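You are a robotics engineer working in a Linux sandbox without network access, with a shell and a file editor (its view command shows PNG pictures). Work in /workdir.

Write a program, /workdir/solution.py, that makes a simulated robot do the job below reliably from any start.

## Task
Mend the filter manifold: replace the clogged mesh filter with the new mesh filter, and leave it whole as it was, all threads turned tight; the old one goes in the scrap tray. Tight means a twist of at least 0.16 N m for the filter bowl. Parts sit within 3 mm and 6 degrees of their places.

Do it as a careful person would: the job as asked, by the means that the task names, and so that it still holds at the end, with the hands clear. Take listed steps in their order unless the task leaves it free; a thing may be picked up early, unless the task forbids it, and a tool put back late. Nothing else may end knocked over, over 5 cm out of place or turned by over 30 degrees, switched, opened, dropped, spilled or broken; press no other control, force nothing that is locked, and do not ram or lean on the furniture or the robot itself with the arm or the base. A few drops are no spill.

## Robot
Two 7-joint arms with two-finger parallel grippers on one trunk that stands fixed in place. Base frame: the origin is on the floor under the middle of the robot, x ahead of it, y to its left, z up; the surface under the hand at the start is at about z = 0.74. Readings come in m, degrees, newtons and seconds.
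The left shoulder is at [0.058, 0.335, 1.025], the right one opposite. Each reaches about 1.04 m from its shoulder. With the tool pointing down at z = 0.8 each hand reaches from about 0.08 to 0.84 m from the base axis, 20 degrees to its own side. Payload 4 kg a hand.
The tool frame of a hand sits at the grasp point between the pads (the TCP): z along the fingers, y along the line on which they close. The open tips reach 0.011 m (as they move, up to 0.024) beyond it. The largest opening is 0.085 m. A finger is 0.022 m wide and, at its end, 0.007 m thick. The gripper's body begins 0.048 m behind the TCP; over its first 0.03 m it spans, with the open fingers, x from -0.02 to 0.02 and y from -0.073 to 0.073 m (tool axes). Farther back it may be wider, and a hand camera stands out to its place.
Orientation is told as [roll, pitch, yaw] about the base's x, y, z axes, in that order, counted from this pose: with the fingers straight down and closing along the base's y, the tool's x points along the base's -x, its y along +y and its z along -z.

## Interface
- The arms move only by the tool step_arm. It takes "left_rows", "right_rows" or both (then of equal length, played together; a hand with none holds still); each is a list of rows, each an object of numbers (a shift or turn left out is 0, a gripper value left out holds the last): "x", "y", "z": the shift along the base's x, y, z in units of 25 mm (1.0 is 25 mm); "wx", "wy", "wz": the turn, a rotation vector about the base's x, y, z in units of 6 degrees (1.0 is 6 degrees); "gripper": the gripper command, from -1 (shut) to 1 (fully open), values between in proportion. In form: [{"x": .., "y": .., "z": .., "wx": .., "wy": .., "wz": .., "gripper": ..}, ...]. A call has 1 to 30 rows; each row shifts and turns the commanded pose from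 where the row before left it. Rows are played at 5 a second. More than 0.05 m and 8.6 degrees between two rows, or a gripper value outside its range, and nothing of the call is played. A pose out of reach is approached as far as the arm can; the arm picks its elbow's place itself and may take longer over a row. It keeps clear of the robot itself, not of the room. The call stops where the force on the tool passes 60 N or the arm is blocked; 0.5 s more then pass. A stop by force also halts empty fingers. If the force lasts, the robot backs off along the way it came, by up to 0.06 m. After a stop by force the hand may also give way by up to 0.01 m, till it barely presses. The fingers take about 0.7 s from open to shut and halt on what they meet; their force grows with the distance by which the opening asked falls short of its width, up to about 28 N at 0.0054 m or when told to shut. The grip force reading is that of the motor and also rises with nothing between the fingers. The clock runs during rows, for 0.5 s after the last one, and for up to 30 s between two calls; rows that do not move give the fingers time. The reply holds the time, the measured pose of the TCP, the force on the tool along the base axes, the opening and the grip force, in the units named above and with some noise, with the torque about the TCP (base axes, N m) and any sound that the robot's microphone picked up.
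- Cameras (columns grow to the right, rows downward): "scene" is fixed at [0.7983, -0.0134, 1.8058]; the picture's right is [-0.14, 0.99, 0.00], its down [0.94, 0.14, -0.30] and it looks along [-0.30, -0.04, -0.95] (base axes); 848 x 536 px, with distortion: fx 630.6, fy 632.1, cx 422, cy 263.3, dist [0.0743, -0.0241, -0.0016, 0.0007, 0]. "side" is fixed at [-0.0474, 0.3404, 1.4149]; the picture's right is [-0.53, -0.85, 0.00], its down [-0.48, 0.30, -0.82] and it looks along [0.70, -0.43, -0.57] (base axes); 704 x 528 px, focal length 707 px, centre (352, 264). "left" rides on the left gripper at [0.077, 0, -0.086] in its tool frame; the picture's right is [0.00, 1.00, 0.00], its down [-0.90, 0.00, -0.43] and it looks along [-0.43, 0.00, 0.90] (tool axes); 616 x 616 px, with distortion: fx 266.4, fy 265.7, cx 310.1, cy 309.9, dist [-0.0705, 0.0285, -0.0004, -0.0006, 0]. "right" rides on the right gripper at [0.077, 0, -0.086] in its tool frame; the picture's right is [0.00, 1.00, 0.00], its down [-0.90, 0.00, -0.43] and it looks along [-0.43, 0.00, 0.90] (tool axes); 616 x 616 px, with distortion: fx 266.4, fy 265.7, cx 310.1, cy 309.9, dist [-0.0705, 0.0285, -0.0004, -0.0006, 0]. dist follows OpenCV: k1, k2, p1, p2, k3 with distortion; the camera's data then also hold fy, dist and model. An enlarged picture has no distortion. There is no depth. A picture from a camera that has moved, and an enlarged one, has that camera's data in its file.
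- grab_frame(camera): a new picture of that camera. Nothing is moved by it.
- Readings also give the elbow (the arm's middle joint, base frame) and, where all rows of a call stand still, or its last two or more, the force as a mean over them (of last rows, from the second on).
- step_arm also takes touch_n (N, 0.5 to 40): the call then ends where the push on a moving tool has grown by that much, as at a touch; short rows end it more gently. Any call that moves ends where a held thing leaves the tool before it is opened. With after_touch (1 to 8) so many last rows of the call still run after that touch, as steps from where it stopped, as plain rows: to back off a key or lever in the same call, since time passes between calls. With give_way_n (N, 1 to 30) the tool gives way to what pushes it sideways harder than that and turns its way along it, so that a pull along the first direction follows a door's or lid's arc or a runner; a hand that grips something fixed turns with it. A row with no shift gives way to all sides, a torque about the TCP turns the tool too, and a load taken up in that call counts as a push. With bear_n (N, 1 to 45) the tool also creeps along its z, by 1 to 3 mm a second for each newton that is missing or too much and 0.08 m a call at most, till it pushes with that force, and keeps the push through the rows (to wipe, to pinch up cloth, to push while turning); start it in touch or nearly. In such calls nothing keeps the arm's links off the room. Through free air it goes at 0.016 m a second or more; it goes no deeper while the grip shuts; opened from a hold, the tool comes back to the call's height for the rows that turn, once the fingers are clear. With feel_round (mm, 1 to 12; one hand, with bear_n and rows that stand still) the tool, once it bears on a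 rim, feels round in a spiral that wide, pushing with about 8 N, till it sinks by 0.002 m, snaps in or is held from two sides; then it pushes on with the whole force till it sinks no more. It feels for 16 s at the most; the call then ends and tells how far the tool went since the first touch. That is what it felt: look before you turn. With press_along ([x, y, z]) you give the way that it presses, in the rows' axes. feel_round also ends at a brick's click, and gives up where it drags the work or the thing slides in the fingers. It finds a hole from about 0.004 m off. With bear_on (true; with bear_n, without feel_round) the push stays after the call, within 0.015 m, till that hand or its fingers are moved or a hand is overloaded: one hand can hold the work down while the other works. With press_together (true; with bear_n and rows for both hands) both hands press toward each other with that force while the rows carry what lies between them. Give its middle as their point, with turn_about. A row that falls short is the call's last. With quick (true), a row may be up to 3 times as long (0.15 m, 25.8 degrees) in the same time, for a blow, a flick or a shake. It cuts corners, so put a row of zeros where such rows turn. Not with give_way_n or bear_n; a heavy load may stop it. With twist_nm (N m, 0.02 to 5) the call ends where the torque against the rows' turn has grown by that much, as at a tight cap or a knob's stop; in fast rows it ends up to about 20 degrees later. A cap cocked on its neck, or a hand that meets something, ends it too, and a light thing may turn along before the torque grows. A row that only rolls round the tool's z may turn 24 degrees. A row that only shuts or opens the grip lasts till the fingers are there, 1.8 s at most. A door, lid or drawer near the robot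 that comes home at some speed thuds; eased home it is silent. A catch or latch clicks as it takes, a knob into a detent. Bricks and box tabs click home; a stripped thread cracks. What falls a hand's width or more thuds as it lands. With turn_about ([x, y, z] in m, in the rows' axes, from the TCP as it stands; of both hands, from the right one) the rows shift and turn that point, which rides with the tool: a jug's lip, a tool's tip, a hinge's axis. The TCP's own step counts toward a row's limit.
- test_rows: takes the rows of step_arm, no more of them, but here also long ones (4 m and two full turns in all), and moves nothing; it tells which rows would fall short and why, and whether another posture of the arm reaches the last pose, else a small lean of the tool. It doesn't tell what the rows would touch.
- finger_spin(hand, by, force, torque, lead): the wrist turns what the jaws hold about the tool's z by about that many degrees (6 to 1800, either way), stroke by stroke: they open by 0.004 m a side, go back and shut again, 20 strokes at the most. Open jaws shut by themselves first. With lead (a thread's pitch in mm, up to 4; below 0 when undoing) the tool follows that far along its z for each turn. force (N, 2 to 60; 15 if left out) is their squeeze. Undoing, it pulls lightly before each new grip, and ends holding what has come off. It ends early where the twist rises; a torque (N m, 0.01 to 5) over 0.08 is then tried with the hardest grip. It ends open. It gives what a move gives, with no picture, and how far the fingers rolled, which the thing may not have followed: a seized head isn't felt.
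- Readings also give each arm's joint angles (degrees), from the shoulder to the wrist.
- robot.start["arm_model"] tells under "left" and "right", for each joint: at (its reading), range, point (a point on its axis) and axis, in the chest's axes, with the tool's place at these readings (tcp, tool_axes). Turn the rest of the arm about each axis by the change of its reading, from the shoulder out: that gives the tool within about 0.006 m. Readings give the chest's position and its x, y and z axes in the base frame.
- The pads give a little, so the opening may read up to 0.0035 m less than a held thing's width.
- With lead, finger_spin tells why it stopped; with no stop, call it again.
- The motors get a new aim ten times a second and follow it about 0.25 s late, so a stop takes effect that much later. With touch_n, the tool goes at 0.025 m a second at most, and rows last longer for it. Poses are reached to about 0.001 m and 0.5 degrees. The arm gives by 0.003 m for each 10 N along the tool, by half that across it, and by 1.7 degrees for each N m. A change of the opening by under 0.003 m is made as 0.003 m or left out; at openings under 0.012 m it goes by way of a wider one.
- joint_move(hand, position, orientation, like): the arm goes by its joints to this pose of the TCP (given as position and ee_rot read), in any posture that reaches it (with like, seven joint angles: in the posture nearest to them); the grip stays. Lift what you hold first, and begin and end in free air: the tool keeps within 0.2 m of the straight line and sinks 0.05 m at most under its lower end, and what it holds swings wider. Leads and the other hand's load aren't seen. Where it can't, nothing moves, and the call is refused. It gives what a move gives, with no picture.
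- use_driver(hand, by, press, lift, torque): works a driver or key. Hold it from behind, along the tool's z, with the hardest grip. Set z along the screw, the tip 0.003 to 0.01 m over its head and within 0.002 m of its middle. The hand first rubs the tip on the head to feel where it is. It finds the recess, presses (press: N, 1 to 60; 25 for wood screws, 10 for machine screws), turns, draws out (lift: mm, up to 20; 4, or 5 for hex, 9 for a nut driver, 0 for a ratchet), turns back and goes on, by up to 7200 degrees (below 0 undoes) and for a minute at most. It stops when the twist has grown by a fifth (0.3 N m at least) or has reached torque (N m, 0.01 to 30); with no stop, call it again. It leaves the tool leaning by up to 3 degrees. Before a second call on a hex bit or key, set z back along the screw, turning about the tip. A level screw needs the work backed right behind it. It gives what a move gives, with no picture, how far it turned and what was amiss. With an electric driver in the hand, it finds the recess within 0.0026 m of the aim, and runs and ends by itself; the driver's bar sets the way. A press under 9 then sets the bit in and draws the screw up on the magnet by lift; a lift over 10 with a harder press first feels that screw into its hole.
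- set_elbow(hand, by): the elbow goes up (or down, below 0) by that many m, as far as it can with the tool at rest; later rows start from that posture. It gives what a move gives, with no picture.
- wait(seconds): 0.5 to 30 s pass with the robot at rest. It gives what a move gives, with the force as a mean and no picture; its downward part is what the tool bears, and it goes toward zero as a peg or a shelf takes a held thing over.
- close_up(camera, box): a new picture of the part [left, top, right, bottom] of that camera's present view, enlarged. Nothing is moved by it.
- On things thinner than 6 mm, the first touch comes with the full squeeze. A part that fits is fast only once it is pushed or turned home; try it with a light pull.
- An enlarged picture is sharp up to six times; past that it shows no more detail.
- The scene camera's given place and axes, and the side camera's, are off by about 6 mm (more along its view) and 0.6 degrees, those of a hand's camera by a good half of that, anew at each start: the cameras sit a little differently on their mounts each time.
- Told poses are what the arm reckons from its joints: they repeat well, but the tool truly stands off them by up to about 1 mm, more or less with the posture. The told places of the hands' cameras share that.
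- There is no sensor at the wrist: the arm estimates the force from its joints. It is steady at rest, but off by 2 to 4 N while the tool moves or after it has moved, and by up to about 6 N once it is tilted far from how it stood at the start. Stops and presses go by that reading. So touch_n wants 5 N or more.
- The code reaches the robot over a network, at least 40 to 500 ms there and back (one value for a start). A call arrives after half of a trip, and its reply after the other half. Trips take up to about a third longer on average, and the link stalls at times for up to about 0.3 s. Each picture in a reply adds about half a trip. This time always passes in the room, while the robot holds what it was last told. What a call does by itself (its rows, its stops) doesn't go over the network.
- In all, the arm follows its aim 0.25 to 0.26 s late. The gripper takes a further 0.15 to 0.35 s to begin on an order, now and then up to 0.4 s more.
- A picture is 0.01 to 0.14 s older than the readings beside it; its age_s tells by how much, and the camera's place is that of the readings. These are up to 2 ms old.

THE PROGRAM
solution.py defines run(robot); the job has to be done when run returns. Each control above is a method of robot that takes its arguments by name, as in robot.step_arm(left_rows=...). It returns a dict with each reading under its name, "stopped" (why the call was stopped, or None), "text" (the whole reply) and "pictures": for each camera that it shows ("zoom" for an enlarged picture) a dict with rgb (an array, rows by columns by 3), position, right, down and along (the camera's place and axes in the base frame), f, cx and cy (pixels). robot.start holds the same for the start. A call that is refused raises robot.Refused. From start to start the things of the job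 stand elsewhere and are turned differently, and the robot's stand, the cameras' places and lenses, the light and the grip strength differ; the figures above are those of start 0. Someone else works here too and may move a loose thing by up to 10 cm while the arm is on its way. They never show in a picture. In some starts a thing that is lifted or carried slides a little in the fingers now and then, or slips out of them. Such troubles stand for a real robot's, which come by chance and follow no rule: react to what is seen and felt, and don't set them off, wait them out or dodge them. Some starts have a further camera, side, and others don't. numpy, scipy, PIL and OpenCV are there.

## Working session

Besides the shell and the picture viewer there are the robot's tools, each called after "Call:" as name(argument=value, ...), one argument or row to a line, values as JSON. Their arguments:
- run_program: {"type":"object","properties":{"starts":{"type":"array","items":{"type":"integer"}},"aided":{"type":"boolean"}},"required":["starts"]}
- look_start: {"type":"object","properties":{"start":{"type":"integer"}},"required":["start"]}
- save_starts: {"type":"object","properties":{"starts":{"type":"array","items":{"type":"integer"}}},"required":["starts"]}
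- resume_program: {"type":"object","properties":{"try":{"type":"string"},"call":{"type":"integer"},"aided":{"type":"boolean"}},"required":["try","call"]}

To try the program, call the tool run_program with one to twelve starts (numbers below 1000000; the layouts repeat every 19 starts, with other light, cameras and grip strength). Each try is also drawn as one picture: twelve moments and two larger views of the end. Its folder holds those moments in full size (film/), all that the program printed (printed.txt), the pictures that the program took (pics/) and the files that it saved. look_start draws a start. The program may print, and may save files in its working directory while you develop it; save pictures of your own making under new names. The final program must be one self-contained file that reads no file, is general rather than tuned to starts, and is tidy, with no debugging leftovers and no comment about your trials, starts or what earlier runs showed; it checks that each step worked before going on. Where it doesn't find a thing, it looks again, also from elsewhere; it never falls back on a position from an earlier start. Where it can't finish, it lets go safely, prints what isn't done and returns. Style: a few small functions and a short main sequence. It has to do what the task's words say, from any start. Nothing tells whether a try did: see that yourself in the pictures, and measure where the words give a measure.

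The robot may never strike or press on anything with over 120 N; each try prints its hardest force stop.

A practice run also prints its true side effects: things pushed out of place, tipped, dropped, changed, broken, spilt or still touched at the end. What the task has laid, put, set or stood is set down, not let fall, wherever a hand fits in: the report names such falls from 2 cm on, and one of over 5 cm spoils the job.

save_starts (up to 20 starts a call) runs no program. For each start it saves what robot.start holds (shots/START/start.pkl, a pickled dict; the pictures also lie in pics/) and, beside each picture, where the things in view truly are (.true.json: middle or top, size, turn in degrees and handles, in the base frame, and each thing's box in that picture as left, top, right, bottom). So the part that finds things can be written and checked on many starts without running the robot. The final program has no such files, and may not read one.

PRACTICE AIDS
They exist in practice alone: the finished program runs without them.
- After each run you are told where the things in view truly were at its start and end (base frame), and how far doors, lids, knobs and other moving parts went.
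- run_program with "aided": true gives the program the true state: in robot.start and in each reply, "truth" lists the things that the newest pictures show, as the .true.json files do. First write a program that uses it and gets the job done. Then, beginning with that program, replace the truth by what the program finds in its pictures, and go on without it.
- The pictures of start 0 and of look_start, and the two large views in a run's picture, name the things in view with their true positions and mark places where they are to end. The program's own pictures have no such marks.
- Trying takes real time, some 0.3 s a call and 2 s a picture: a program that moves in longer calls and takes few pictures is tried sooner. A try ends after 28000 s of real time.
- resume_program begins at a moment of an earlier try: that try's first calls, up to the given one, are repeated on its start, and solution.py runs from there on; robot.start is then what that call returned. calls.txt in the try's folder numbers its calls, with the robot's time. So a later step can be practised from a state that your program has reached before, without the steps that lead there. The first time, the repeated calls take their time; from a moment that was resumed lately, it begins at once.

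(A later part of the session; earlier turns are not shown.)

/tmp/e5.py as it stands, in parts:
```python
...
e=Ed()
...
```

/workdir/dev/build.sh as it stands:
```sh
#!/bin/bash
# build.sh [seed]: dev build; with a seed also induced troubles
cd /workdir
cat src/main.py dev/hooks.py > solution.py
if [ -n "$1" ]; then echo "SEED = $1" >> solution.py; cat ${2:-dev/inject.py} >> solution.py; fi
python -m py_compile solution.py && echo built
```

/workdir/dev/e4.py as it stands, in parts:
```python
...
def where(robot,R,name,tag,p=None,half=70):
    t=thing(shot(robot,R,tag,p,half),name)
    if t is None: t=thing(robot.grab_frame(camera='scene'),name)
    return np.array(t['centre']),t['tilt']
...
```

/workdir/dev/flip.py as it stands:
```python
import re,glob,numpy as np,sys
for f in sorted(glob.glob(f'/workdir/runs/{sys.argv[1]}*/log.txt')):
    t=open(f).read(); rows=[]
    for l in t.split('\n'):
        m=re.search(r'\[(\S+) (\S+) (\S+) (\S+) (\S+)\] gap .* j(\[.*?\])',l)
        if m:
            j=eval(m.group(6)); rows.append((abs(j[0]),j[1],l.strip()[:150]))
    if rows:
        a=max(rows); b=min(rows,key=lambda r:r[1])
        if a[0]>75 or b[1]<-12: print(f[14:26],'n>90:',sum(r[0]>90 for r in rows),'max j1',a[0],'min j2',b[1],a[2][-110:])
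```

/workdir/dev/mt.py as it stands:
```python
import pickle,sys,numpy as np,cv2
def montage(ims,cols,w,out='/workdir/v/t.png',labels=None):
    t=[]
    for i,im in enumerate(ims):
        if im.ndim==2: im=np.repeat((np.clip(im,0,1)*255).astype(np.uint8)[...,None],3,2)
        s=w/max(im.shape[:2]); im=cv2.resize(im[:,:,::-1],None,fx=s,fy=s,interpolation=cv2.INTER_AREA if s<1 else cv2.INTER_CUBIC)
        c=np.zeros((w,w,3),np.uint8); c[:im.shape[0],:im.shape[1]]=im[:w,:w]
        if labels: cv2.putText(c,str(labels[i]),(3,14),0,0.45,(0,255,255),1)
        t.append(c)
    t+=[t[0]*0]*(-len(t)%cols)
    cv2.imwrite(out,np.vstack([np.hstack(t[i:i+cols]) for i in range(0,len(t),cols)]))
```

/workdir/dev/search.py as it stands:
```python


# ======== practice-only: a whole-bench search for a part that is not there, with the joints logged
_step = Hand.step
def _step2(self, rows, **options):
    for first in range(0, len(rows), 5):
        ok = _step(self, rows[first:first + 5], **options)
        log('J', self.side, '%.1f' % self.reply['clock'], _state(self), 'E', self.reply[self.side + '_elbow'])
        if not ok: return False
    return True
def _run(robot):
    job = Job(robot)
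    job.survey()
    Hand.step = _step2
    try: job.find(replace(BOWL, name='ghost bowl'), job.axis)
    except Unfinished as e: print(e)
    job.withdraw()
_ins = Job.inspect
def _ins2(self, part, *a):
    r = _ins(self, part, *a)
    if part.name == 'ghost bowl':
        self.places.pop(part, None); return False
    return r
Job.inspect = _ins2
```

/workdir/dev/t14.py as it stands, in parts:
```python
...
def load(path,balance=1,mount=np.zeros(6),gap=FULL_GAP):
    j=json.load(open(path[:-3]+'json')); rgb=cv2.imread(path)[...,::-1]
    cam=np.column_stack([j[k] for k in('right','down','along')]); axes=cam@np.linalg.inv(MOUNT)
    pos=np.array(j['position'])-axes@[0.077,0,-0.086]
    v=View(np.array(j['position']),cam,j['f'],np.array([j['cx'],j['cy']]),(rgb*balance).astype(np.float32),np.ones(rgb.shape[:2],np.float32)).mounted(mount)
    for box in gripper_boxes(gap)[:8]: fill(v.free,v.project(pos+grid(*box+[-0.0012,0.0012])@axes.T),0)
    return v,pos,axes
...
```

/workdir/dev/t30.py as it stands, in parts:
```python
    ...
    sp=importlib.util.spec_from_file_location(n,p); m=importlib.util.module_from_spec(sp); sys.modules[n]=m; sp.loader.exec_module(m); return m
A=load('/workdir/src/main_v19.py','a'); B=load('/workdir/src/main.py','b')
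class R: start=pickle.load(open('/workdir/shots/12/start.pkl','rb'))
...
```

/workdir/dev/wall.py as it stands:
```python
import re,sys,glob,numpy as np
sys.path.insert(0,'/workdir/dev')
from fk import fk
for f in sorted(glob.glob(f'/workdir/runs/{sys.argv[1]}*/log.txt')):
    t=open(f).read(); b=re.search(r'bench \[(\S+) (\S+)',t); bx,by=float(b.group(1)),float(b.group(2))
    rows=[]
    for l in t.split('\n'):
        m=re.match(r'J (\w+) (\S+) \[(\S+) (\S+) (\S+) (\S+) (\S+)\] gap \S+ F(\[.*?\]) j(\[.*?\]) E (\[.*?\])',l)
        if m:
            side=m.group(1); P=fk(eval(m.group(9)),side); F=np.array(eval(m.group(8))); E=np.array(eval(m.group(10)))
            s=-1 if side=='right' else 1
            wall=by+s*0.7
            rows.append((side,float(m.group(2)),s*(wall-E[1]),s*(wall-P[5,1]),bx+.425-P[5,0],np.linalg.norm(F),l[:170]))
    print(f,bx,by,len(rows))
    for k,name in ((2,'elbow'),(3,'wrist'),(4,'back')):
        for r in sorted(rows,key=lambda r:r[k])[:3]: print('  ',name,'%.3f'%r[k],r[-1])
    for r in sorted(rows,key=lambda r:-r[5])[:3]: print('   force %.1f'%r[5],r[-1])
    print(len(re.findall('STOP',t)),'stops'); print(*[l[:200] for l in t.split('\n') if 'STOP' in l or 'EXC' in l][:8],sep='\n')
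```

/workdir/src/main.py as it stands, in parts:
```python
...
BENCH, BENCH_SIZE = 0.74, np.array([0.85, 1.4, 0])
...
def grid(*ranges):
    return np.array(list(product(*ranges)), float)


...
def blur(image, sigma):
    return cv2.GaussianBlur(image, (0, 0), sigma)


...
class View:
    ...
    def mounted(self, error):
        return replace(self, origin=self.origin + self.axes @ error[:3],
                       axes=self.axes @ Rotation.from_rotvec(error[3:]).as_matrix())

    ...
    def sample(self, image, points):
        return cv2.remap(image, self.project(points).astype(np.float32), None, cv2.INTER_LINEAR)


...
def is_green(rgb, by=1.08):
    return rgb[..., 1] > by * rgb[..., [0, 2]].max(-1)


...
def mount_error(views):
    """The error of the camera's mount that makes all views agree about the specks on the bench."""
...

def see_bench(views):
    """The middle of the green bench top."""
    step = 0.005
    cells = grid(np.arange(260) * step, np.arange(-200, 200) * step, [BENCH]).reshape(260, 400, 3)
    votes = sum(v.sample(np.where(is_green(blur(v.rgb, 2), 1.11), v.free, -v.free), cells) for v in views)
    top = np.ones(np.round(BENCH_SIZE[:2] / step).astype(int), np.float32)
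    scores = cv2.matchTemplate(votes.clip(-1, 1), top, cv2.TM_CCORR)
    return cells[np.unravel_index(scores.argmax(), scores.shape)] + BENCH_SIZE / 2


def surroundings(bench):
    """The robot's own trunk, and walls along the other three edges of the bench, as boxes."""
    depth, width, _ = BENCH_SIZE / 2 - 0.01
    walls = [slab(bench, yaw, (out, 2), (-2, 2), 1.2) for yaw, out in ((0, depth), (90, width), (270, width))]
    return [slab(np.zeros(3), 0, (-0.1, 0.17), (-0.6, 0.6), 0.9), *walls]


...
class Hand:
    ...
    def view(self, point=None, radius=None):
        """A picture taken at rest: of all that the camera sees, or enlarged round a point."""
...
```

```bash
cd /workdir && cat dev/t14.py | head -60; cat dev/sh.py | head -30
```

```text
import sys,json,glob; sys.path.insert(0,'src'); sys.path.insert(0,'dev')
from main import *
from mt import montage
MOUNT=np.array([[0,-0.903,-0.43],[1,0,0],[0,-0.43,0.903]])
def load(path,balance=1,mount=np.zeros(6),gap=FULL_GAP):
    j=json.load(open(path[:-3]+'json')); rgb=cv2.imread(path)[...,::-1]
    cam=np.column_stack([j[k] for k in('right','down','along')]); axes=cam@np.linalg.inv(MOUNT)
    pos=np.array(j['position'])-axes@[0.077,0,-0.086]
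    v=View(np.array(j['position']),cam,j['f'],np.array([j['cx'],j['cy']]),(rgb*balance).astype(np.float32),np.ones(rgb.shape[:2],np.float32)).mounted(mount)
    for box in gripper_boxes(gap)[:8]: fill(v.free,v.project(pos+grid(*box+[-0.0012,0.0012])@axes.T),0)
    return v,pos,axes
def calib(run):
    ps=sorted(glob.glob(f'runs/{run}/pics/*_zoom.png'))[:5]
    vs=[load(p)[0] for p in ps]
    bal=np.float32([0.85,1,0.8]/np.median([v.rgb[:len(v.rgb)//2] for v in vs],axis=(0,1,2)))
    vs=[replace(v,rgb=v.rgb*bal) for v in vs]
    return bal,mount_error(vs)
if __name__=='__main__':
    run='023_start115'; bal,m=calib(run); axis=np.array([0.625,-0.035,0]); ims=[]
    for i in (355,363,413):
        v,pos,axes=load(f'runs/{run}/pics/{i}_zoom.png',bal,m,0.0443)
        place=Place(pos-0.031*UP,UP); s=Sight(BOWL,v,place.centre); pivot=axes[:,1]
        fill(v.free,v.project(axis+grid((-0.06,0.06),(-0.09,0.09),(BENCH,BLOCK_TOP))),0)
        slid=fit([s],place,[0.008*place.axis])
        swung=fit([s],slid,[0.008*place.axis,0.003*np.cross(pivot,place.axis)],[4*pivot])
        print(i,'prior %.2f'%s.match(place,.3),'slid',np.round((slid.centre-place.centre)*1e3,1),'%.2f'%s.match(slid,.3),'swung',np.round((swung.centre-place.centre)*1e3,1),'%.1f deg %.2f'%(angle(swung.axis,UP),s.match(swung,.3)))
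        im=(np.dstack([s.cue,s.cue,s.cue])*(0.4+0.6*v.free[...,None])*200+40*v.free[...,None]).astype(np.uint8)
        for p,c in((place,(0,255,0)),(slid,(255,0,0)),(swung,(0,128,255))):
            d=draw(BOWL,p,v,np.zeros(2),im.shape[:2]); im[cv2.morphologyEx(d,cv2.MORPH_GRADIENT,np.ones((2,2)))>0.1]=c
        ims.append(im)
    montage(ims,3,560,labels=['355','363','413'])
import sys,time,pickle,glob; sys.path.insert(0,'src'); sys.path.insert(0,'dev')
from main import *
import main
from mt import montage
PARTS={p.name:p for p in (NEW,OLD,SPRING,BOWL)}
def load(run): return pickle.load(open(f'runs/{run}/shots.pkl','rb'))
def raw(s): return cv2.imdecode(s['jpg'],1)
def view(s): return View(s['origin'],s['axes'],s['focal'],s['middle'],(raw(s)*s['balance']).astype(np.float32),cv2.imdecode(s['free'],0).astype(np.float32))
def true(s,part):
    t=s['truth'].get(part.name)
    return t and (np.array(t['centre']),t['tilt'],t['yaw'])
def overlay(s,part,place,im=None,col=(255,0,0)):
    im=raw(s).copy() if im is None else im; v=view(s)
    d=draw(part,place,v,np.zeros(2),im.shape[:2])
    im[cv2.morphologyEx(d,cv2.MORPH_GRADIENT,np.ones((2,2)))>0.1]=col
    im[cv2.morphologyEx(v.free,cv2.MORPH_GRADIENT,np.ones((2,2)))>0.1]=(255,255,0)
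    return im
if __name__=='__main__':
    ims=[];lab=[]
    for a in sys.argv[3:]:
        run,ids=a.split(':'); D=load(run)['shots']
        for i in map(int,ids.split(',')):
            s=D[i]; lab.append(f'{run} #{i} {s["caller"]}')
            if 'part' in s:
                p=PARTS[s['part']]; t=true(s,p)
                ims+=[overlay(s,p,Place(t[0],UP)) if t and t[1]<20 else raw(s),Sight(p,view(s),s['args'][0]).cue]; lab.append('')
            else: ims.append(raw(s))
    montage(ims,int(sys.argv[1]),int(sys.argv[2]),labels=lab)
```

```bash
cd /workdir && cat > dev/t31.py <<'E'
import sys; sys.path.insert(0,'src'); sys.path.insert(0,'dev')
from t14 import *
def views_of(run):
    ps=sorted(glob.glob(f'runs/{run}/pics/*_zoom.png'))[:5]
    vs=[load(p)[0] for p in ps]
    bal=np.float32([0.85,1,0.8]/np.median([v.rgb[:len(v.rgb)//2] for v in vs],axis=(0,1,2)))
    return [replace(v,rgb=v.rgb*bal) for v in vs]
if __name__=='__main__':
    ims=[];lab=[]
    for run in sys.argv[1:]:
        vs=views_of(run); step=.005
        cells = grid(np.arange(260) * step, np.arange(-200, 200) * step, [BENCH]).reshape(260, 400, 3)
        votes = sum(v.sample(np.where(is_green(blur(v.rgb, 2), 1.11), v.free, -v.free), cells) for v in vs)
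        im=np.zeros((400,400,3),np.uint8); im[:260]=((votes.clip(-1,1)+1)*127)[::-1,::-1,None]
        ims+=[(v.rgb*150).clip(0,255).astype(np.uint8) for v in vs]+[im]; lab+=[run]*5+[str(np.round(see_bench(vs),3))]
    montage(ims,6,300,labels=lab)
E
python dev/t31.py 027_start79 027_start155 030_start193
```

```text
(no output)
```

View /workdir/v/t.png

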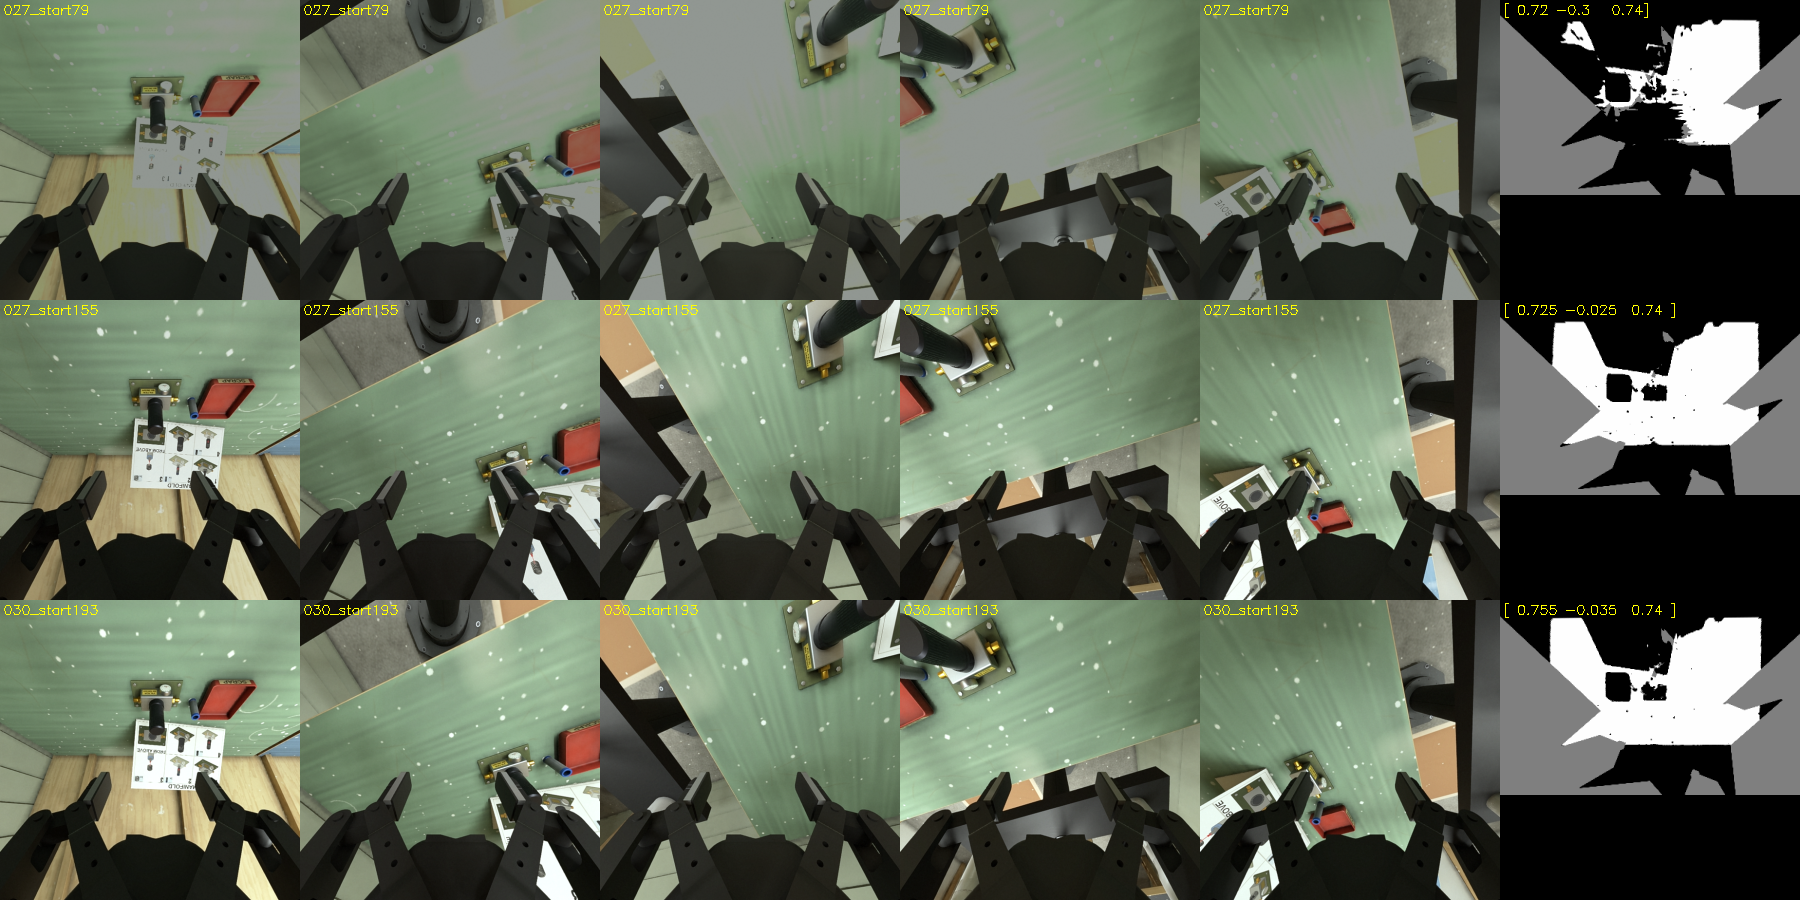

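```bash
cd /workdir && python - <<'E'
s=open('src/main.py').read()
old=s[s.index("def see_bench(views):"):s.index("def surroundings(")]
new='''def see_bench(views):
    """The middle of the green bench top."""
    def vote(view):
        rgb = blur(view.rgb, 2)
        washed_out = rgb[..., 1] > 0.95 * rgb[..., 1].max()
        return view.sample(np.where(is_green(rgb, 1.11), view.free, -view.free * ~washed_out), cells)

    step = 0.005
    cells = grid(np.arange(260) * step, np.arange(-200, 200) * step, [BENCH]).reshape(260, 400, 3)
    top = np.ones(np.round(BENCH_SIZE[:2] / step).astype(int), np.float32)
    scores = cv2.matchTemplate(sum(map(vote, views)).clip(-1, 1), top, cv2.TM_CCORR)
    return cells[np.unravel_index(scores.argmax(), scores.shape)] + BENCH_SIZE / 2


'''
open('src/main.py','w').write(s.replace(old,new))
E
cat > dev/t32.py <<'E'
import sys,importlib.util; sys.path.insert(0,'src'); sys.path.insert(0,'dev')
from t31 import *
from multiprocessing import Pool
import re
sp=importlib.util.spec_from_file_location('a','src/main_v19.py'); A=importlib.util.module_from_spec(sp); sys.modules['a']=A; sp.loader.exec_module(A)
Y={4:-.085,7:-.135,8:.015,9:.015,10:-.135,11:-.135,12:.065,13:.015}
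def one(run):
    cv2.setNumThreads(1)
    try:
        vs=views_of(run); m=mount_error(vs); vs=[v.mounted(m) for v in vs]
    except Exception as e: return run,None,None
    s=int(run.split('start')[1]); y=Y.get(s%19,-.035)
    return run,A.see_bench(vs)[:2]-[0,y],see_bench(vs)[:2]-[0,y]
if __name__=='__main__':
    runs={}
    for d in sorted(glob.glob('runs/0[23]*'))+sorted(glob.glob('runs/01[3-9]*')):
        if len(glob.glob(d+'/pics/*_zoom.png'))>20: runs.setdefault(d.split('start')[1],d[5:])
    R=[r for r in Pool(4).map(one,list(runs.values())) if r[1] is not None]
    print(len(R))
    for k in (1,2): e=np.array([abs(r[k][1]) for r in R]); print('y error: median %.3f, 95%% %.3f, max %.3f'%(np.median(e),np.percentile(e,95),e.max()))
    for r in R:
        if abs(r[2][1])>.012 or np.abs(r[1]-r[2]).max()>.006: print(r[0],np.round(r[1],3),np.round(r[2],3))
E
nproc; time python dev/t32.py
```

```text
2
158
y error: median 0.000, 95% 0.005, max 0.265
y error: median 0.000, 95% 0.005, max 0.010
020_start79 [ 0.725 -0.265] [ 0.745 -0.005]
019_start60 [ 0.74  -0.005] [ 0.75  -0.005]
real	1m18.718s
user	2m21.375s
sys	0m12.904s
```

```bash
cd /workdir && dev/build.sh 1 dev/search.py
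```

```text
built
```

Call:
run_program(
  starts=[188,0,12,9,79,11,42,47],
)

```text
start 188: the program ran to its end; ended at 1381 s after 1048 calls; force stops 0; side effects: none; picture: runs/036_start188/film.png
truly, at the start (base frame, m): new mesh filter middle [0.581, -0.159, 0.778], turned 63.0 degrees; filter bowl middle [0.575, -0.035, 0.841], turned -90.0 degrees; scrap tray top [0.595, 0.195, 0.743], turned -90.0 degrees; scrap tray middle [0.595, 0.195, 0.755], turned -90.0 degrees
truly, at the end (base frame, m): new mesh filter middle [0.581, -0.159, 0.778], turned 63.0 degrees; filter bowl middle [0.575, -0.035, 0.841], turned -90.0 degrees; scrap tray top [0.595, 0.195, 0.743], turned -90.0 degrees
the ghost bowl is nowhere in reach

start 0: the program ran to its end; ended at 1633 s after 1258 calls; force stops 0; side effects: none; picture: runs/036_start0/film.png
truly, at the start (base frame, m): new mesh filter middle [0.644, -0.089, 0.778], turned 151.0 degrees; filter bowl middle [0.575, -0.035, 0.841], turned -90.0 degrees; scrap tray top [0.595, 0.195, 0.743], turned -90.0 degrees; scrap tray middle [0.595, 0.195, 0.755], turned -90.0 degrees
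truly, at the end (base frame, m): new mesh filter middle [0.644, -0.089, 0.778], turned 151.0 degrees; filter bowl middle [0.575, -0.035, 0.841], turned -90.0 degrees; scrap tray top [0.595, 0.195, 0.743], turned -90.0 degrees
the ghost bowl is nowhere in reach

start 12: the program ran to its end; ended at 937 s after 633 calls; force stops 0; side effects: none; picture: runs/036_start12/film.png
truly, at the start (base frame, m): new mesh filter middle [0.693, -0.14, 0.778], turned 12.0 degrees; filter bowl middle [0.575, 0.065, 0.841], turned -90.0 degrees; scrap tray top [0.595, 0.295, 0.743], turned -90.0 degrees; scrap tray middle [0.595, 0.295, 0.755], turned -90.0 degrees
truly, at the end (base frame, m): new mesh filter middle [0.693, -0.14, 0.778], turned 12.0 degrees; filter bowl middle [0.575, 0.065, 0.841], turned -90.0 degrees; scrap tray top [0.595, 0.295, 0.743], turned -90.0 degrees
the ghost bowl is nowhere in reach

start 9: the program ran to its end; ended at 1101 s after 856 calls; force stops 0; side effects: none; picture: runs/036_start9/film.png
truly, at the start (base frame, m): new mesh filter middle [0.487, -0.078, 0.778], turned 74.0 degrees; filter bowl middle [0.525, 0.015, 0.841], turned -90.0 degrees; scrap tray top [0.545, 0.245, 0.743], turned -90.0 degrees; scrap tray middle [0.545, 0.245, 0.755], turned -90.0 degrees
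truly, at the end (base frame, m): new mesh filter middle [0.487, -0.078, 0.778], turned 74.0 degrees; filter bowl middle [0.525, 0.015, 0.841], turned -90.0 degrees; scrap tray top [0.545, 0.245, 0.743], turned -90.0 degrees
the ghost bowl is nowhere in reach

start 79: the program ran to its end; ended at 651 s after 580 calls; force stops 0; side effects: none; picture: runs/036_start79/film.png
truly, at the start (base frame, m): new mesh filter middle [0.703, 0.097, 0.778], turned 17.0 degrees; filter bowl middle [0.675, -0.035, 0.841], turned -90.0 degrees; scrap tray top [0.695, 0.195, 0.743], turned -90.0 degrees
truly, at the end (base frame, m): new mesh filter middle [0.703, 0.097, 0.778], turned 17.0 degrees; filter bowl middle [0.675, -0.035, 0.841], turned -90.0 degrees; scrap tray top [0.695, 0.195, 0.743], turned -90.0 degrees
the ghost bowl is nowhere in reach

start 11: the program ran to its end; ended at 1020 s after 848 calls; force stops 0; side effects: none; picture: runs/036_start11/film.png
truly, at the start (base frame, m): new mesh filter middle [0.648, -0.151, 0.778], turned -133.0 degrees; filter bowl middle [0.575, -0.135, 0.841], turned -90.0 degrees; scrap tray top [0.595, 0.095, 0.743], turned -90.0 degrees
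truly, at the end (base frame, m): new mesh filter middle [0.648, -0.151, 0.778], turned -133.0 degrees; filter bowl middle [0.575, -0.135, 0.841], turned -90.0 degrees; scrap tray top [0.595, 0.095, 0.743], turned -90.0 degrees
the ghost bowl is nowhere in reach

start 42: the program ran to its end; ended at 1310 s after 894 calls; force stops 0; side effects: none; picture: runs/036_start42/film.png
truly, at the start (base frame, m): new mesh filter middle [0.459, -0.132, 0.778], turned 12.0 degrees; filter bowl middle [0.525, -0.085, 0.841], turned -90.0 degrees; scrap tray top [0.545, 0.145, 0.743], turned -90.0 degrees; scrap tray middle [0.545, 0.145, 0.755], turned -90.0 degrees
truly, at the end (base frame, m): new mesh filter middle [0.459, -0.132, 0.778], turned 12.0 degrees; filter bowl middle [0.525, -0.085, 0.841], turned -90.0 degrees; scrap tray top [0.545, 0.145, 0.743], turned -90.0 degrees
the ghost bowl is nowhere in reach

start 47: the program ran to its end; ended at 1037 s after 756 calls; force stops 0; side effects: none; picture: runs/036_start47/film.png
truly, at the start (base frame, m): new mesh filter middle [0.487, -0.078, 0.778], turned 74.0 degrees; filter bowl middle [0.525, 0.015, 0.841], turned -90.0 degrees; scrap tray top [0.545, 0.245, 0.743], turned -90.0 degrees; scrap tray middle [0.545, 0.245, 0.755], turned -90.0 degrees
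truly, at the end (base frame, m): new mesh filter middle [0.487, -0.078, 0.778], turned 74.0 degrees; filter bowl middle [0.525, 0.015, 0.841], turned -90.0 degrees; scrap tray top [0.545, 0.245, 0.743], turned -90.0 degrees
the ghost bowl is nowhere in reach
```

```bash
cd /workdir && cp src/main.py solution.py && python dev/wall.py 036 | grep -v -E "^   back" | cut -c1-200; python dev/flip.py 036
```

```text
/workdir/runs/036_start0/log.txt 0.645 -0.03 670
   elbow 0.093 J left 1078.9 [.7114 .5285 .9943 163 -20] gap 0.0851 F[-0.6, -2.6, 0.3] j[-45, 55, -63, 54, 42, 73, 16] E [0.297, 0.5769, 1.27]
   elbow 0.094 J left 1077.3 [.7119 .5266 .9927 163 -20] gap 0.0851 F[-0.4, -1.4, 0.8] j[-45, 55, -63, 55, 42, 72, 16] E [0.2979, 0.5759, 1.2701]
   elbow 0.117 J left 1088.4 [.4942 .5364 1.006 164 10] gap 0.0851 F[-0.7, -1.8, 1.3] j[-50, 43, -60, 72, 38, 94, 11] E [0.2341, 0.5531, 1.337]
   wrist 0.103 J left 1078.9 [.7114 .5285 .9943 163 -20] gap 0.0851 F[-0.6, -2.6, 0.3] j[-45, 55, -63, 54, 42, 73, 16] E [0.297, 0.5769, 1.27]
   wrist 0.107 J left 1077.3 [.7119 .5266 .9927 163 -20] gap 0.0851 F[-0.4, -1.4, 0.8] j[-45, 55, -63, 55, 42, 72, 16] E [0.2979, 0.5759, 1.2701]
   wrist 0.117 J right 1318.3 [.6094 -.6322 .9931 -11 20] gap 0.0851 F[-1.4, 1.9, 2.5] j[-9, 37, 43, 76, -39, 62, -135] E [0.311, -0.3769, 1.3592]
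   force 5.1 J right 1453.3 [.7971 -.4409 .9728 13 30] gap 0.0851 F[-0.4, 0.1, 5.1] j[10, 55, 62, 60, -71, 70, -122] E [0.4039, -0.2781, 1.2611]
   force 5.0 J right 637.4 [.9188 -.4242 .8905 27 40] gap 0.0640 F[-1.3, 0.2, 4.8] j[-3, 75, 66, 30, -97, 71, -118] E [0.468, -0.36, 1.1248]
   force 4.6 J right 624.1 [.8964 -.4182 .9133 -153 -36] gap 0.0640 F[0.4, -0.5, 4.6] j[-4, 69, 47, 31, -73, 69, 60] E [0.4518, -0.366, 1.174]
0 stops
1610/1981 find bowl [.5751 -.0346 .] -> EXC the ghost bowl is nowhere in reach  cpu 187.7
/workdir/runs/036_start11/log.txt 0.65 -0.14 369
   elbow 0.101 J left 508.2 [.5952 .2595 1.006 130 -3] gap 0.0853 F[-0.1, 0.4, 0.6] j[-24, 47, -67, 69, 41, 86, 15] E [0.3329, 0.459, 1.3181]
   elbow 0.103 J left 486.4 [.5126 .2022 1.001 57 3] gap 0.0853 F[0.1, -2.5, 0.7] j[-22, 48, -82, 84, 50, 90, 65] E [0.3389, 0.4569, 1.3142]
   elbow 0.111 J left 488.0 [.545 .2545 1.004 94 6] gap 0.0853 F[-1.1, -1.9, -0.5] j[-22, 45, -72, 77, 47, 91, 41] E [0.3299, 0.4491, 1.3251]
   wrist 0.076 J left 958.7 [.3595 .4809 1.191 50 -.1] gap 0.0853 F[0.7, -1.2, 0.3] j[-42, 4, -16, 76, 1, 100, 156] E [0.078, 0.3541, 1.4451]
   wrist 0.107 J right 432.6 [.36 -.7326 .9862 171 -2] gap 0.0645 F[-0.5, 0.8, -0.1] j[-32, 31, 37, 82, -21, 73, 63] E [0.2411, -0.4512, 1.3849]
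   wrist 0.111 J left 993.0 [.7008 .4503 1.010 -20 .] gap 0.0853 F[0.4, -0.7, 0.1] j[-10, 54, 3, 26, -2, 99, -149] E [0.396, 0.396, 1.2698]
   force 2.7 J left 456.6 [.4825 .1332 1.013 18 6] gap 0.0853 F[0.8, -2.6, 0.4] j[0, 26, -42, 87, 24, 71, 116] E [0.238, 0.3368, 1.4059]
   force 2.6 J right 614.1 [.6546 -.2799 .9275 117 15] gap 0.0853 F[-2.6, -0.3, 0.0] j[0, 50, 6, 52, -18, 86, -57] E [0.3841, -0.333, 1.293]
   force 2.6 J left 486.4 [.5126 .2022 1.001 57 3] gap 0.0853 F[0.1, -2.5, 0.7] j[-22, 48, -82, 84, 50, 90, 65] E [0.3389, 0.4569, 1.3142]
0 stops
 873/1153 travel [.153 -.5439 .9738 -316 30] -> EXC the arm has no way to get there [.3516 -.3427 .9936 91 20] gap 0.0853 F[-0.5, 0.1, 0.4] j[14, 7, 40, 115, -23, 72, -53] cpu 0.2
 873/1153 travel [.23 -.5602 .9937 -319 20] -> EXC the arm has no way to get there [.3516 -.3427 .9936 91 20] gap 0.0853 F[-0.5, 0.1, 0.4] j[14, 7, 40, 115, -23, 72, -53] cpu 0.2
1000/1322 find bowl [.5748 -.1351 .] -> EXC the ghost bowl is nowhere in reach  cpu 103.6
/workdir/runs/036_start12/log.txt 0.645 0.07 256
   elbow 0.174 J left 600.6 [.6029 .6506 1.006 178 -10] gap 0.0851 F[0.0, -0.8, -2.3] j[-54, 50, -57, 54, 37, 82, 14] E [0.239, 0.5959, 1.2968]
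   elbow 0.176 J left 601.6 [.6033 .6521 1.006 178 -10] gap 0.0851 F[-0.6, -1.1, -0.6] j[-54, 50, -56, 54, 38, 82, 14] E [0.242, 0.594, 1.298]
   elbow 0.194 J left 583.0 [.7217 .5494 .994 148 -20] gap 0.0851 F[-0.7, 0.4, -0.2] j[-42, 60, -62, 41, 38, 81, 39] E [0.3232, 0.5759, 1.243]
   wrist 0.115 J right 462.2 [.8075 -.5062 .9938 -176 -20] gap 0.0639 F[1.7, 0.2, -1.5] j[-8, 59, 40, 27, -43, 82, 29] E [0.418, -0.3872, 1.2391]
   wrist 0.118 J left 601.6 [.6033 .6521 1.006 178 -10] gap 0.0851 F[-0.6, -1.1, -0.6] j[-54, 50, -56, 54, 38, 82, 14] E [0.242, 0.594, 1.298]
   wrist 0.121 J right 805.3 [.7112 -.4772 1.006 36 10] gap 0.0851 F[0.9, 1.6, -0.1] j[-1, 55, 56, 39, -52, 96, -113] E [0.406, -0.343, 1.264]
   force 4.3 J right 640.3 [.8397 -.2602 .9696 -11 30] gap 0.0851 F[2.9, -0.4, -3.1] j[1, 53, -23, 48, 35, 57, 145] E [0.395, -0.3311, 1.28]
   force 4.3 J right 415.9 [.8697 -.3222 .8894 -146 -40] gap 0.0639 F[3.3, -0.7, -2.6] j[-2, 59, 19, 53, -58, 50, 73] E [0.4219, -0.346, 1.2381]
   force 3.8 J right 785.4 [.8532 -.2514 1.010 154 -30] gap 0.0851 F[0.4, 0.8, -3.7] j[21, 60, 41, 28, -19, 72, -31] E [0.4028, -0.205, 1.2351]
0 stops
912/1090 find bowl [.5747 .0651 .] -> EXC the ghost bowl is nowhere in reach  cpu 58.1
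/workdir/runs/036_start188/log.txt 0.65 -0.035 518
   elbow 0.133 J left 842.2 [.5082 .4538 1.007 155 6] gap 0.0851 F[1.8, -0.2, 0.3] j[-47, 41, -65, 78, 38, 89, 8] E [0.2381, 0.5319, 1.348]
   elbow 0.138 J left 843.4 [.3949 .487 1.006 164 10] gap 0.0851 F[1.7, 0.5, 0.8] j[-64, 31, -69, 94, 31, 85, 6] E [0.1439, 0.5272, 1.387]
   elbow 0.151 J left 846.7 [.416 .4032 1.037 129 7] gap 0.0851 F[0.7, 1.4, 1.0] j[-58, 31, -80, 94, 34, 88, 25] E [0.164, 0.5139, 1.3891]
   wrist 0.100 J right 1101.2 [.5548 -.6151 1.006 19 11] gap 0.0851 F[2.4, -0.8, 0.7] j[-5, 42, 61, 71, -46, 85, -99] E [0.3442, -0.3618, 1.3341]
   wrist 0.102 J right 642.2 [.7963 -.4661 .9815 56 40] gap 0.0639 F[1.1, 2.7, -0.2] j[-21, 64, 27, 25, -64, 90, -94] E [0.414, -0.4691, 1.2061]
   wrist 0.104 J right 643.0 [.7971 -.4668 .9798 56 40] gap 0.0639 F[1.3, 1.5, 0.0] j[-21, 65, 26, 24, -64, 91, -94] E [0.414, -0.472, 1.2021]
   force 4.7 J right 310.6 [.608 -.2002 1.000 -66 9] gap 0.0644 F[1.3, -2.0, -4.1] j[35, 38, 35, 66, -13, 79, 110] E [0.279, -0.1819, 1.3529]
   force 3.8 J right 934.2 [.6565 -.3082 .926 78 12] gap 0.0851 F[-0.3, 2.7, -2.6] j[15, 47, 41, 67, -41, 79, -76] E [0.3619, -0.2549, 1.308]
   force 3.6 J right 876.5 [.7484 -.404 .9411 -140 -10] gap 0.0851 F[1.0, 1.5, -3.1] j[-10, 55, -2, 40, -6, 79, 50] E [0.3961, -0.3959, 1.2691]
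0 stops
1362/1684 find bowl [.575 -.0349 .] -> EXC the ghost bowl is nowhere in reach  cpu 154.8
/workdir/runs/036_start42/log.txt 0.6 -0.085 404
   elbow 0.065 J left 1087.0 [.7666 .4392 .9932 155 -20] gap 0.0853 F[2.1, -2.5, -0.1] j[-33, 68, -89, 43, 69, 86, 12] E [0.3779, 0.55, 1.1919]
   elbow 0.067 J left 1086.1 [.7678 .4396 .9932 154 -20] gap 0.0853 F[2.2, -2.7, 1.3] j[-33, 68, -90, 42, 69, 87, 13] E [0.379, 0.548, 1.1909]
   elbow 0.095 J left 1094.6 [.6367 .5212 1.007 142 10] gap 0.0853 F[2.6, -0.2, 1.5] j[-29, 62, -75, 35, 68, 113, 35] E [0.3768, 0.5201, 1.2271]
   wrist 0.105 J left 1265.7 [.8095 .3989 .9731 -47 30] gap 0.0853 F[2.0, -1.2, 0.6] j[-12, 58, 14, 34, -41, 78, -109] E [0.4078, 0.411, 1.2481]
   wrist 0.105 J left 1266.6 [.8085 .3993 .9752 -47 30] gap 0.0853 F[2.6, -1.5, 0.4] j[-12, 58, 14, 34, -41, 78, -109] E [0.406, 0.411, 1.25]
   wrist 0.124 J left 1086.1 [.7678 .4396 .9932 154 -20] gap 0.0853 F[2.2, -2.7, 1.3] j[-33, 68, -90, 42, 69, 87, 13] E [0.379, 0.548, 1.1909]
   force 5.0 J left 1046.7 [.5316 -.0849 .9731 -139 -.1] gap 0.0853 F[4.1, 0.3, 2.8] j[26, 55, -48, 45, 38, 91, -99] E [0.3689, 0.185, 1.2699]
   force 4.5 J left 761.5 [.4837 .1324 1.013 18 7] gap 0.0853 F[3.7, -0.2, 2.6] j[-4, 27, -49, 88, 27, 72, 113] E [0.2489, 0.3519, 1.3999]
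   force 4.1 J left 891.5 [.531 -.0849 .9667 -125 .1] gap 0.0853 F[3.4, -0.6, 2.3] j[28, 54, -43, 45, 34, 90, -112] E [0.3639, 0.18, 1.274]
0 stops
 1210/1429 travel [.239 -.4346 .9738 -275 30] -> EXC the arm has no way to get there [.2796 -.6913 .9933 -40 20] gap 0.0853 F[-0.1, -1.2, 0.3] j[-34, 8, 35, 114, -19, 44, -140] cpu 0.2
 1210/1429 travel [.237 -.3798 .9738 -254 30] -> EXC the arm has no way to get there [.2796 -.6913 .9933 -40 20] gap 0.0853 F[-0.1, -1.2, 0.3] j[-34, 8, 35, 114, -19, 44, -140] cpu 0.2
 1210/1429 travel [.1973 -.435 .9738 -271 30] -> EXC the arm has no way to get there [.2796 -.6913 .9933 -40 20] gap 0.0853 F[-0.1, -1.2, 0.3] j[-34, 8, 35, 114, -19, 44, -140] cpu 0.2
 1210/1430 travel [.4119 .2046 1.006 -255 10] -> EXC the arm has no way to get there [.2796 -.6913 .9933 -40 20] gap 0.0853 F[-0.1, -1.2, 0.3] j[-34, 8, 35, 114, -19, 44, -140] cpu 0.2
 1210/1430 travel [.4591 .204 1.006 -259 10] -> EXC the arm has no way to get there [.2796 -.6913 .9933 -40 20] gap 0.0853 F[-0.1, -1.2, 0.3] j[-34, 8, 35, 114, -19, 44, -140] cpu 0.2
 1210/1430 travel [.3649 .2055 1.006 -252 10] -> EXC the arm has no way to get there [.2796 -.6913 .9933 -40 20] gap 0.0853 F[-0.1, -1.2, 0.3] j[-34, 8, 35, 114, -19, 44, -140] cpu 0.2
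 1210/1430 travel [.7418 .1143 .9494 -309 40] -> EXC the arm has no way to get there [.2796 -.6913 .9933 -40 20] gap 0.0853 F[-0.1, -1.2, 0.3] j[-34, 8, 35, 114, -19, 44, -140] cpu 0.2
 1210/1431 travel [.788 .1175 1.038 -310 40] -> EXC the arm has no way to get there [.2796 -.6913 .9933 -40 20] gap 0.0853 F[-0.1, -1.2, 0.3] j[-34, 8, 35, 114, -19, 44, -140] cpu 0.2
/workdir/runs/036_start47/log.txt 0.6 0.015 312
   elbow 0.122 J left 586.1 [.7097 .5725 .9942 166 -20] gap 0.0853 F[1.0, -0.1, 0.4] j[-47, 57, -66, 51, 44, 75, 16] E [0.2928, 0.593, 1.256]
   elbow 0.137 J right 674.7 [.7323 -.3761 .8896 -135 -30] gap 0.0853 F[0.8, 1.0, -1.3] j[-37, 57, -48, 70, 19, 47, 46] E [0.333, -0.5481, 1.259]
   elbow 0.137 J right 675.6 [.7325 -.3767 .8913 -135 -30] gap 0.0853 F[0.8, 1.0, -2.1] j[-37, 57, -48, 70, 19, 47, 47] E [0.3321, -0.5481, 1.2601]
   wrist 0.102 J left 1012.2 [.6047 .6044 1.005 -6 10] gap 0.0853 F[0.6, -1.9, -0.5] j[-17, 39, 27, 62, -24, 76, -132] E [0.312, 0.4111, 1.3521]
   wrist 0.102 J left 1014.8 [.6045 .6045 1.005 -6 10] gap 0.0853 F[0.6, -1.9, -0.4] j[-17, 39, 27, 62, -24, 76, -132] E [0.312, 0.4111, 1.3521]
   wrist 0.102 J left 1015.8 [.6045 .6045 1.005 -6 10] gap 0.0853 F[0.6, -2.0, -0.5] j[-17, 39, 27, 62, -24, 76, -132] E [0.312, 0.4111, 1.3521]
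   force 3.9 J right 714.4 [.7504 -.3744 .9149 -135 -30] gap 0.0853 F[3.1, 0.4, -2.3] j[-34, 56, -47, 64, 16, 52, 48] E [0.3411, -0.5321, 1.264]
   force 3.9 J left 591.5 [.592 .4792 1.007 154 10] gap 0.0853 F[-1.8, 2.9, -1.8] j[-32, 52, -59, 51, 46, 103, 17] E [0.333, 0.513, 1.2869]
   force 3.7 J right 396.9 [.7317 -.3764 .8888 -149 -50] gap 0.0640 F[3.0, 1.3, -1.7] j[-7, 45, 20, 96, -93, 48, 122] E [0.356, -0.3722, 1.32]
0 stops
 394/512 travel [.7953 -.3635 .9154 -299 20] -> EXC the arm has no way to get there [.7714 -.3707 .9197 -134 -30] gap 0.0640 F[1.5, 0.4, -1.4] j[0, 53, 34, 60, -59, 69, 86] cpu 0.3
 394/513 travel [.7953 -.3635 .9154 -299 20] -> EXC the arm has no way to get there [.7714 -.3707 .9197 -134 -30] gap 0.0640 F[1.5, 0.4, -1.4] j[0, 53, 34, 60, -59, 69, 86] cpu 0.3
 430/549 travel [.7246 -.3609 .9254 -149 -40] -> EXC the arm has no way to get there [.7741 -.3567 .9145 61 20] gap 0.0640 F[2.1, 0.5, -2.6] j[5, 65, 61, 39, -73, 92, -91] cpu 0.2
 733/894 travel [.7239 -.3699 .896 -149 -40] -> EXC the arm has no way to get there [.7741 -.3661 .9153 61 20] gap 0.0853 F[0.8, 0.7, 0.3] j[-11, 60, 0, 36, -19, 78, -105] cpu 0.2
1013/1226 find bowl [.5263 .0145 .] -> EXC the ghost bowl is nowhere in reach  cpu 84.5
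/workdir/runs/036_start79/log.txt 0.75 -0.04 177
   elbow 0.104 J left 460.1 [.4465 .5402 1.007 167 10] gap 0.0852 F[-1.1, -0.2, -0.5] j[-58, 39, -62, 80, 36, 92, 9] E [0.1899, 0.556, 1.355]
   elbow 0.106 J left 459.3 [.4444 .5388 1.006 167 10] gap 0.0852 F[-1.1, 0.1, -0.1] j[-58, 38, -62, 81, 36, 90, 8] E [0.1869, 0.5541, 1.3581]
   elbow 0.126 J left 444.6 [.7583 .5042 .9925 177 -20] gap 0.0852 F[-1.8, 0.0, 1.0] j[-35, 56, -57, 47, 44, 73, 0] E [0.34, 0.5341, 1.2639]
   wrist 0.107 J left 629.7 [.6498 .5503 1.010 -25 .5] gap 0.0852 F[0.1, 0.4, 0.9] j[-13, 49, 25, 40, -19, 94, -126] E [0.37, 0.4079, 1.299]
   wrist 0.108 J left 631.8 [.6498 .5505 1.010 -25 .3] gap 0.0852 F[0.1, 0.6, 0.6] j[-13, 49, 25, 39, -19, 94, -126] E [0.37, 0.4081, 1.298]
   wrist 0.108 J left 632.6 [.6498 .5504 1.010 -25 .3] gap 0.0852 F[0.2, 0.6, 0.6] j[-13, 49, 25, 39, -19, 94, -126] E [0.37, 0.4081, 1.298]
   force 3.0 J right 518.1 [.7827 -.1321 .9745 48 30] gap 0.0852 F[-2.3, 0.5, 1.8] j[7, 49, -2, 52, -21, 58, -131] E [0.3759, -0.2979, 1.301]
   force 2.8 J right 193.0 [.5677 .2198 .9734 12 30] gap 0.0648 F[-1.3, -0.3, 2.5] j[59, 50, 9, 51, 16, 58, 132] E [0.2309, -0.059, 1.2971]
   force 2.8 J right 521.4 [.8145 -.355 .9737 51 30] gap 0.0852 F[-2.7, -0.2, 0.6] j[-13, 58, -3, 32, -24, 76, -114] E [0.407, -0.418, 1.245]
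0 stops
631/857 find bowl [.6747 -.0345 .] -> EXC the ghost bowl is nowhere in reach  cpu 52.2
/workdir/runs/036_start9/log.txt 0.6 0.02 334
   elbow 0.149 J left 845.6 [.7078 .5923 .9943 -175 -20] gap 0.0851 F[1.4, -0.1, 1.2] j[-45, 53, -56, 54, 41, 70, -1] E [0.2879, 0.571, 1.283]
   elbow 0.165 J right 960.7 [.7789 -.3684 .9132 54 50] gap 0.0849 F[2.2, -1.4, -1.0] j[-30, 58, -20, 62, -40, 54, -83] E [0.3619, -0.5151, 1.252]
   elbow 0.185 J left 836.1 [.7644 .4844 .9932 158 -20] gap 0.0851 F[0.8, 1.4, 0.0] j[-34, 59, -60, 41, 42, 78, 21] E [0.3549, 0.5348, 1.244]
   wrist 0.104 J right 983.4 [.7036 -.5604 1.006 13 10] gap 0.0849 F[1.4, -1.1, -1.0] j[-19, 50, 13, 37, -16, 85, -141] E [0.3661, -0.4391, 1.293]
   wrist 0.105 J right 583.5 [.6538 -.5592 1.006 -168 -10] gap 0.0649 F[1.4, 0.7, 0.2] j[-5, 46, 49, 55, -41, 85, 54] E [0.3658, -0.3618, 1.312]
   wrist 0.121 J right 618.0 [.2903 -.5792 .994 -167 20] gap 0.0649 F[1.7, 0.7, 1.5] j[11, 26, 66, 102, -6, 76, 69] E [0.2501, -0.301, 1.3989]
   force 3.0 J right 910.8 [.4937 -.0465 1.005 82 10] gap 0.0849 F[1.2, -2.7, -0.7] j[28, 26, -1, 81, -8, 68, -124] E [0.2267, -0.2481, 1.4021]
   force 2.8 J right 572.9 [.777 -.3663 .9194 -118 -30] gap 0.0649 F[1.5, -1.2, -2.1] j[-7, 59, 26, 44, -53, 80, 92] E [0.419, -0.3781, 1.2391]
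   force 2.8 J right 934.2 [.2484 .1711 .9936 121 20] gap 0.0849 F[2.4, -1.5, 0.1] j[49, 28, -16, 85, -11, 59, -116] E [0.1919, -0.1888, 1.399]
0 stops
 456/601 travel [.7195 -.3624 .8899 -149 -40] -> EXC the arm has no way to get there [.7697 -.3579 .8904 61 20] gap 0.0649 F[1.2, 0.0, -1.2] j[7, 68, 66, 44, -78, 92, -88] cpu 0.2
 493/640 travel [.7306 -.3702 .8919 -149 -40] -> EXC the arm has no way to get there [.7807 -.3669 .9148 61 20] gap 0.0649 F[1.6, 1.5, 0.2] j[4, 67, 65, 35, -77, 94, -93] cpu 0.2
 562/731 travel [.7232 -.3603 .8886 -148 -50] -> EXC the arm has no way to get there [.7777 -.365 .8908 62 30] gap 0.0649 F[1.1, -1.7, -2.0] j[3, 66, 58, 47, -81, 90, -81] cpu 0.2
 1026/1348 travel [.4386 .1455 1.006 284 10] -> EXC the arm has no way to get there [.2394 .434 .9738 -85 30] gap 0.0851 F[1.2, 1.6, 0.3] j[-31, 9, 30, 121, -21, 78, -24] cpu 0.2
 1026/1348 travel [.5344 .1442 1.006 289 10] -> EXC the arm has no way to get there [.2394 .434 .9738 -85 30] gap 0.0851 F[1.2, 1.6, 0.3] j[-31, 9, 30, 121, -21, 78, -24] cpu 0.3
1078/1423 find bowl [.5248 .0151 .] -> EXC the ghost bowl is nowhere in reach  cpu 103.5
036_start0/l n>90: 7 max j1 114 min j2 -2 2 -.0445 1.006 105 10] gap 0.0851 F[0.1, -0.8, 1.3] j[114, 8, 76, 112, -20, 63, -104] E [0.042, -0.2641, 1.44]
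036_start11/ n>90: 9 max j1 105 min j2 -1 24 -.1709 .9937 -59 20] gap 0.0645 F[0.2, 0.6, -0.8] j[105, 7, 58, 116, 15, 66, 68] E [0.0542, -0.275, 1.4421]
036_start12/ n>90: 0 max j1 81 min j2 -1 23 -.0184 1.006 98 4] gap 0.0851 F[1.8, -1.1, -2.2] j[81, 11, 35, 103, -11, 65, -124] E [0.08, -0.2449, 1.436]
036_start188 n>90: 0 max j1 87 min j2 -1 09 -.1108 1.007 103 8] gap 0.0851 F[0.6, 1.1, -0.7] j[87, 6, 60, 111, -15, 64, -98] E [0.0712, -0.2799, 1.443]
036_start42/ n>90: 0 max j1 84 min j2 -2 64 .0567 1.006 -69 -10] gap 0.0641 F[0.2, -1.5, -1.0] j[84, 17, 36, 97, -21, 65, 70] E [0.081, -0.203, 1.4251]
036_start47/ n>90: 0 max j1 79 min j2 -1 298 .0204 1.006 -68 -3] gap 0.0640 F[1.0, -2.1, -0.6] j[79, 18, 33, 95, -13, 69, 69] E [0.093, -0.2001, 1.424]
```

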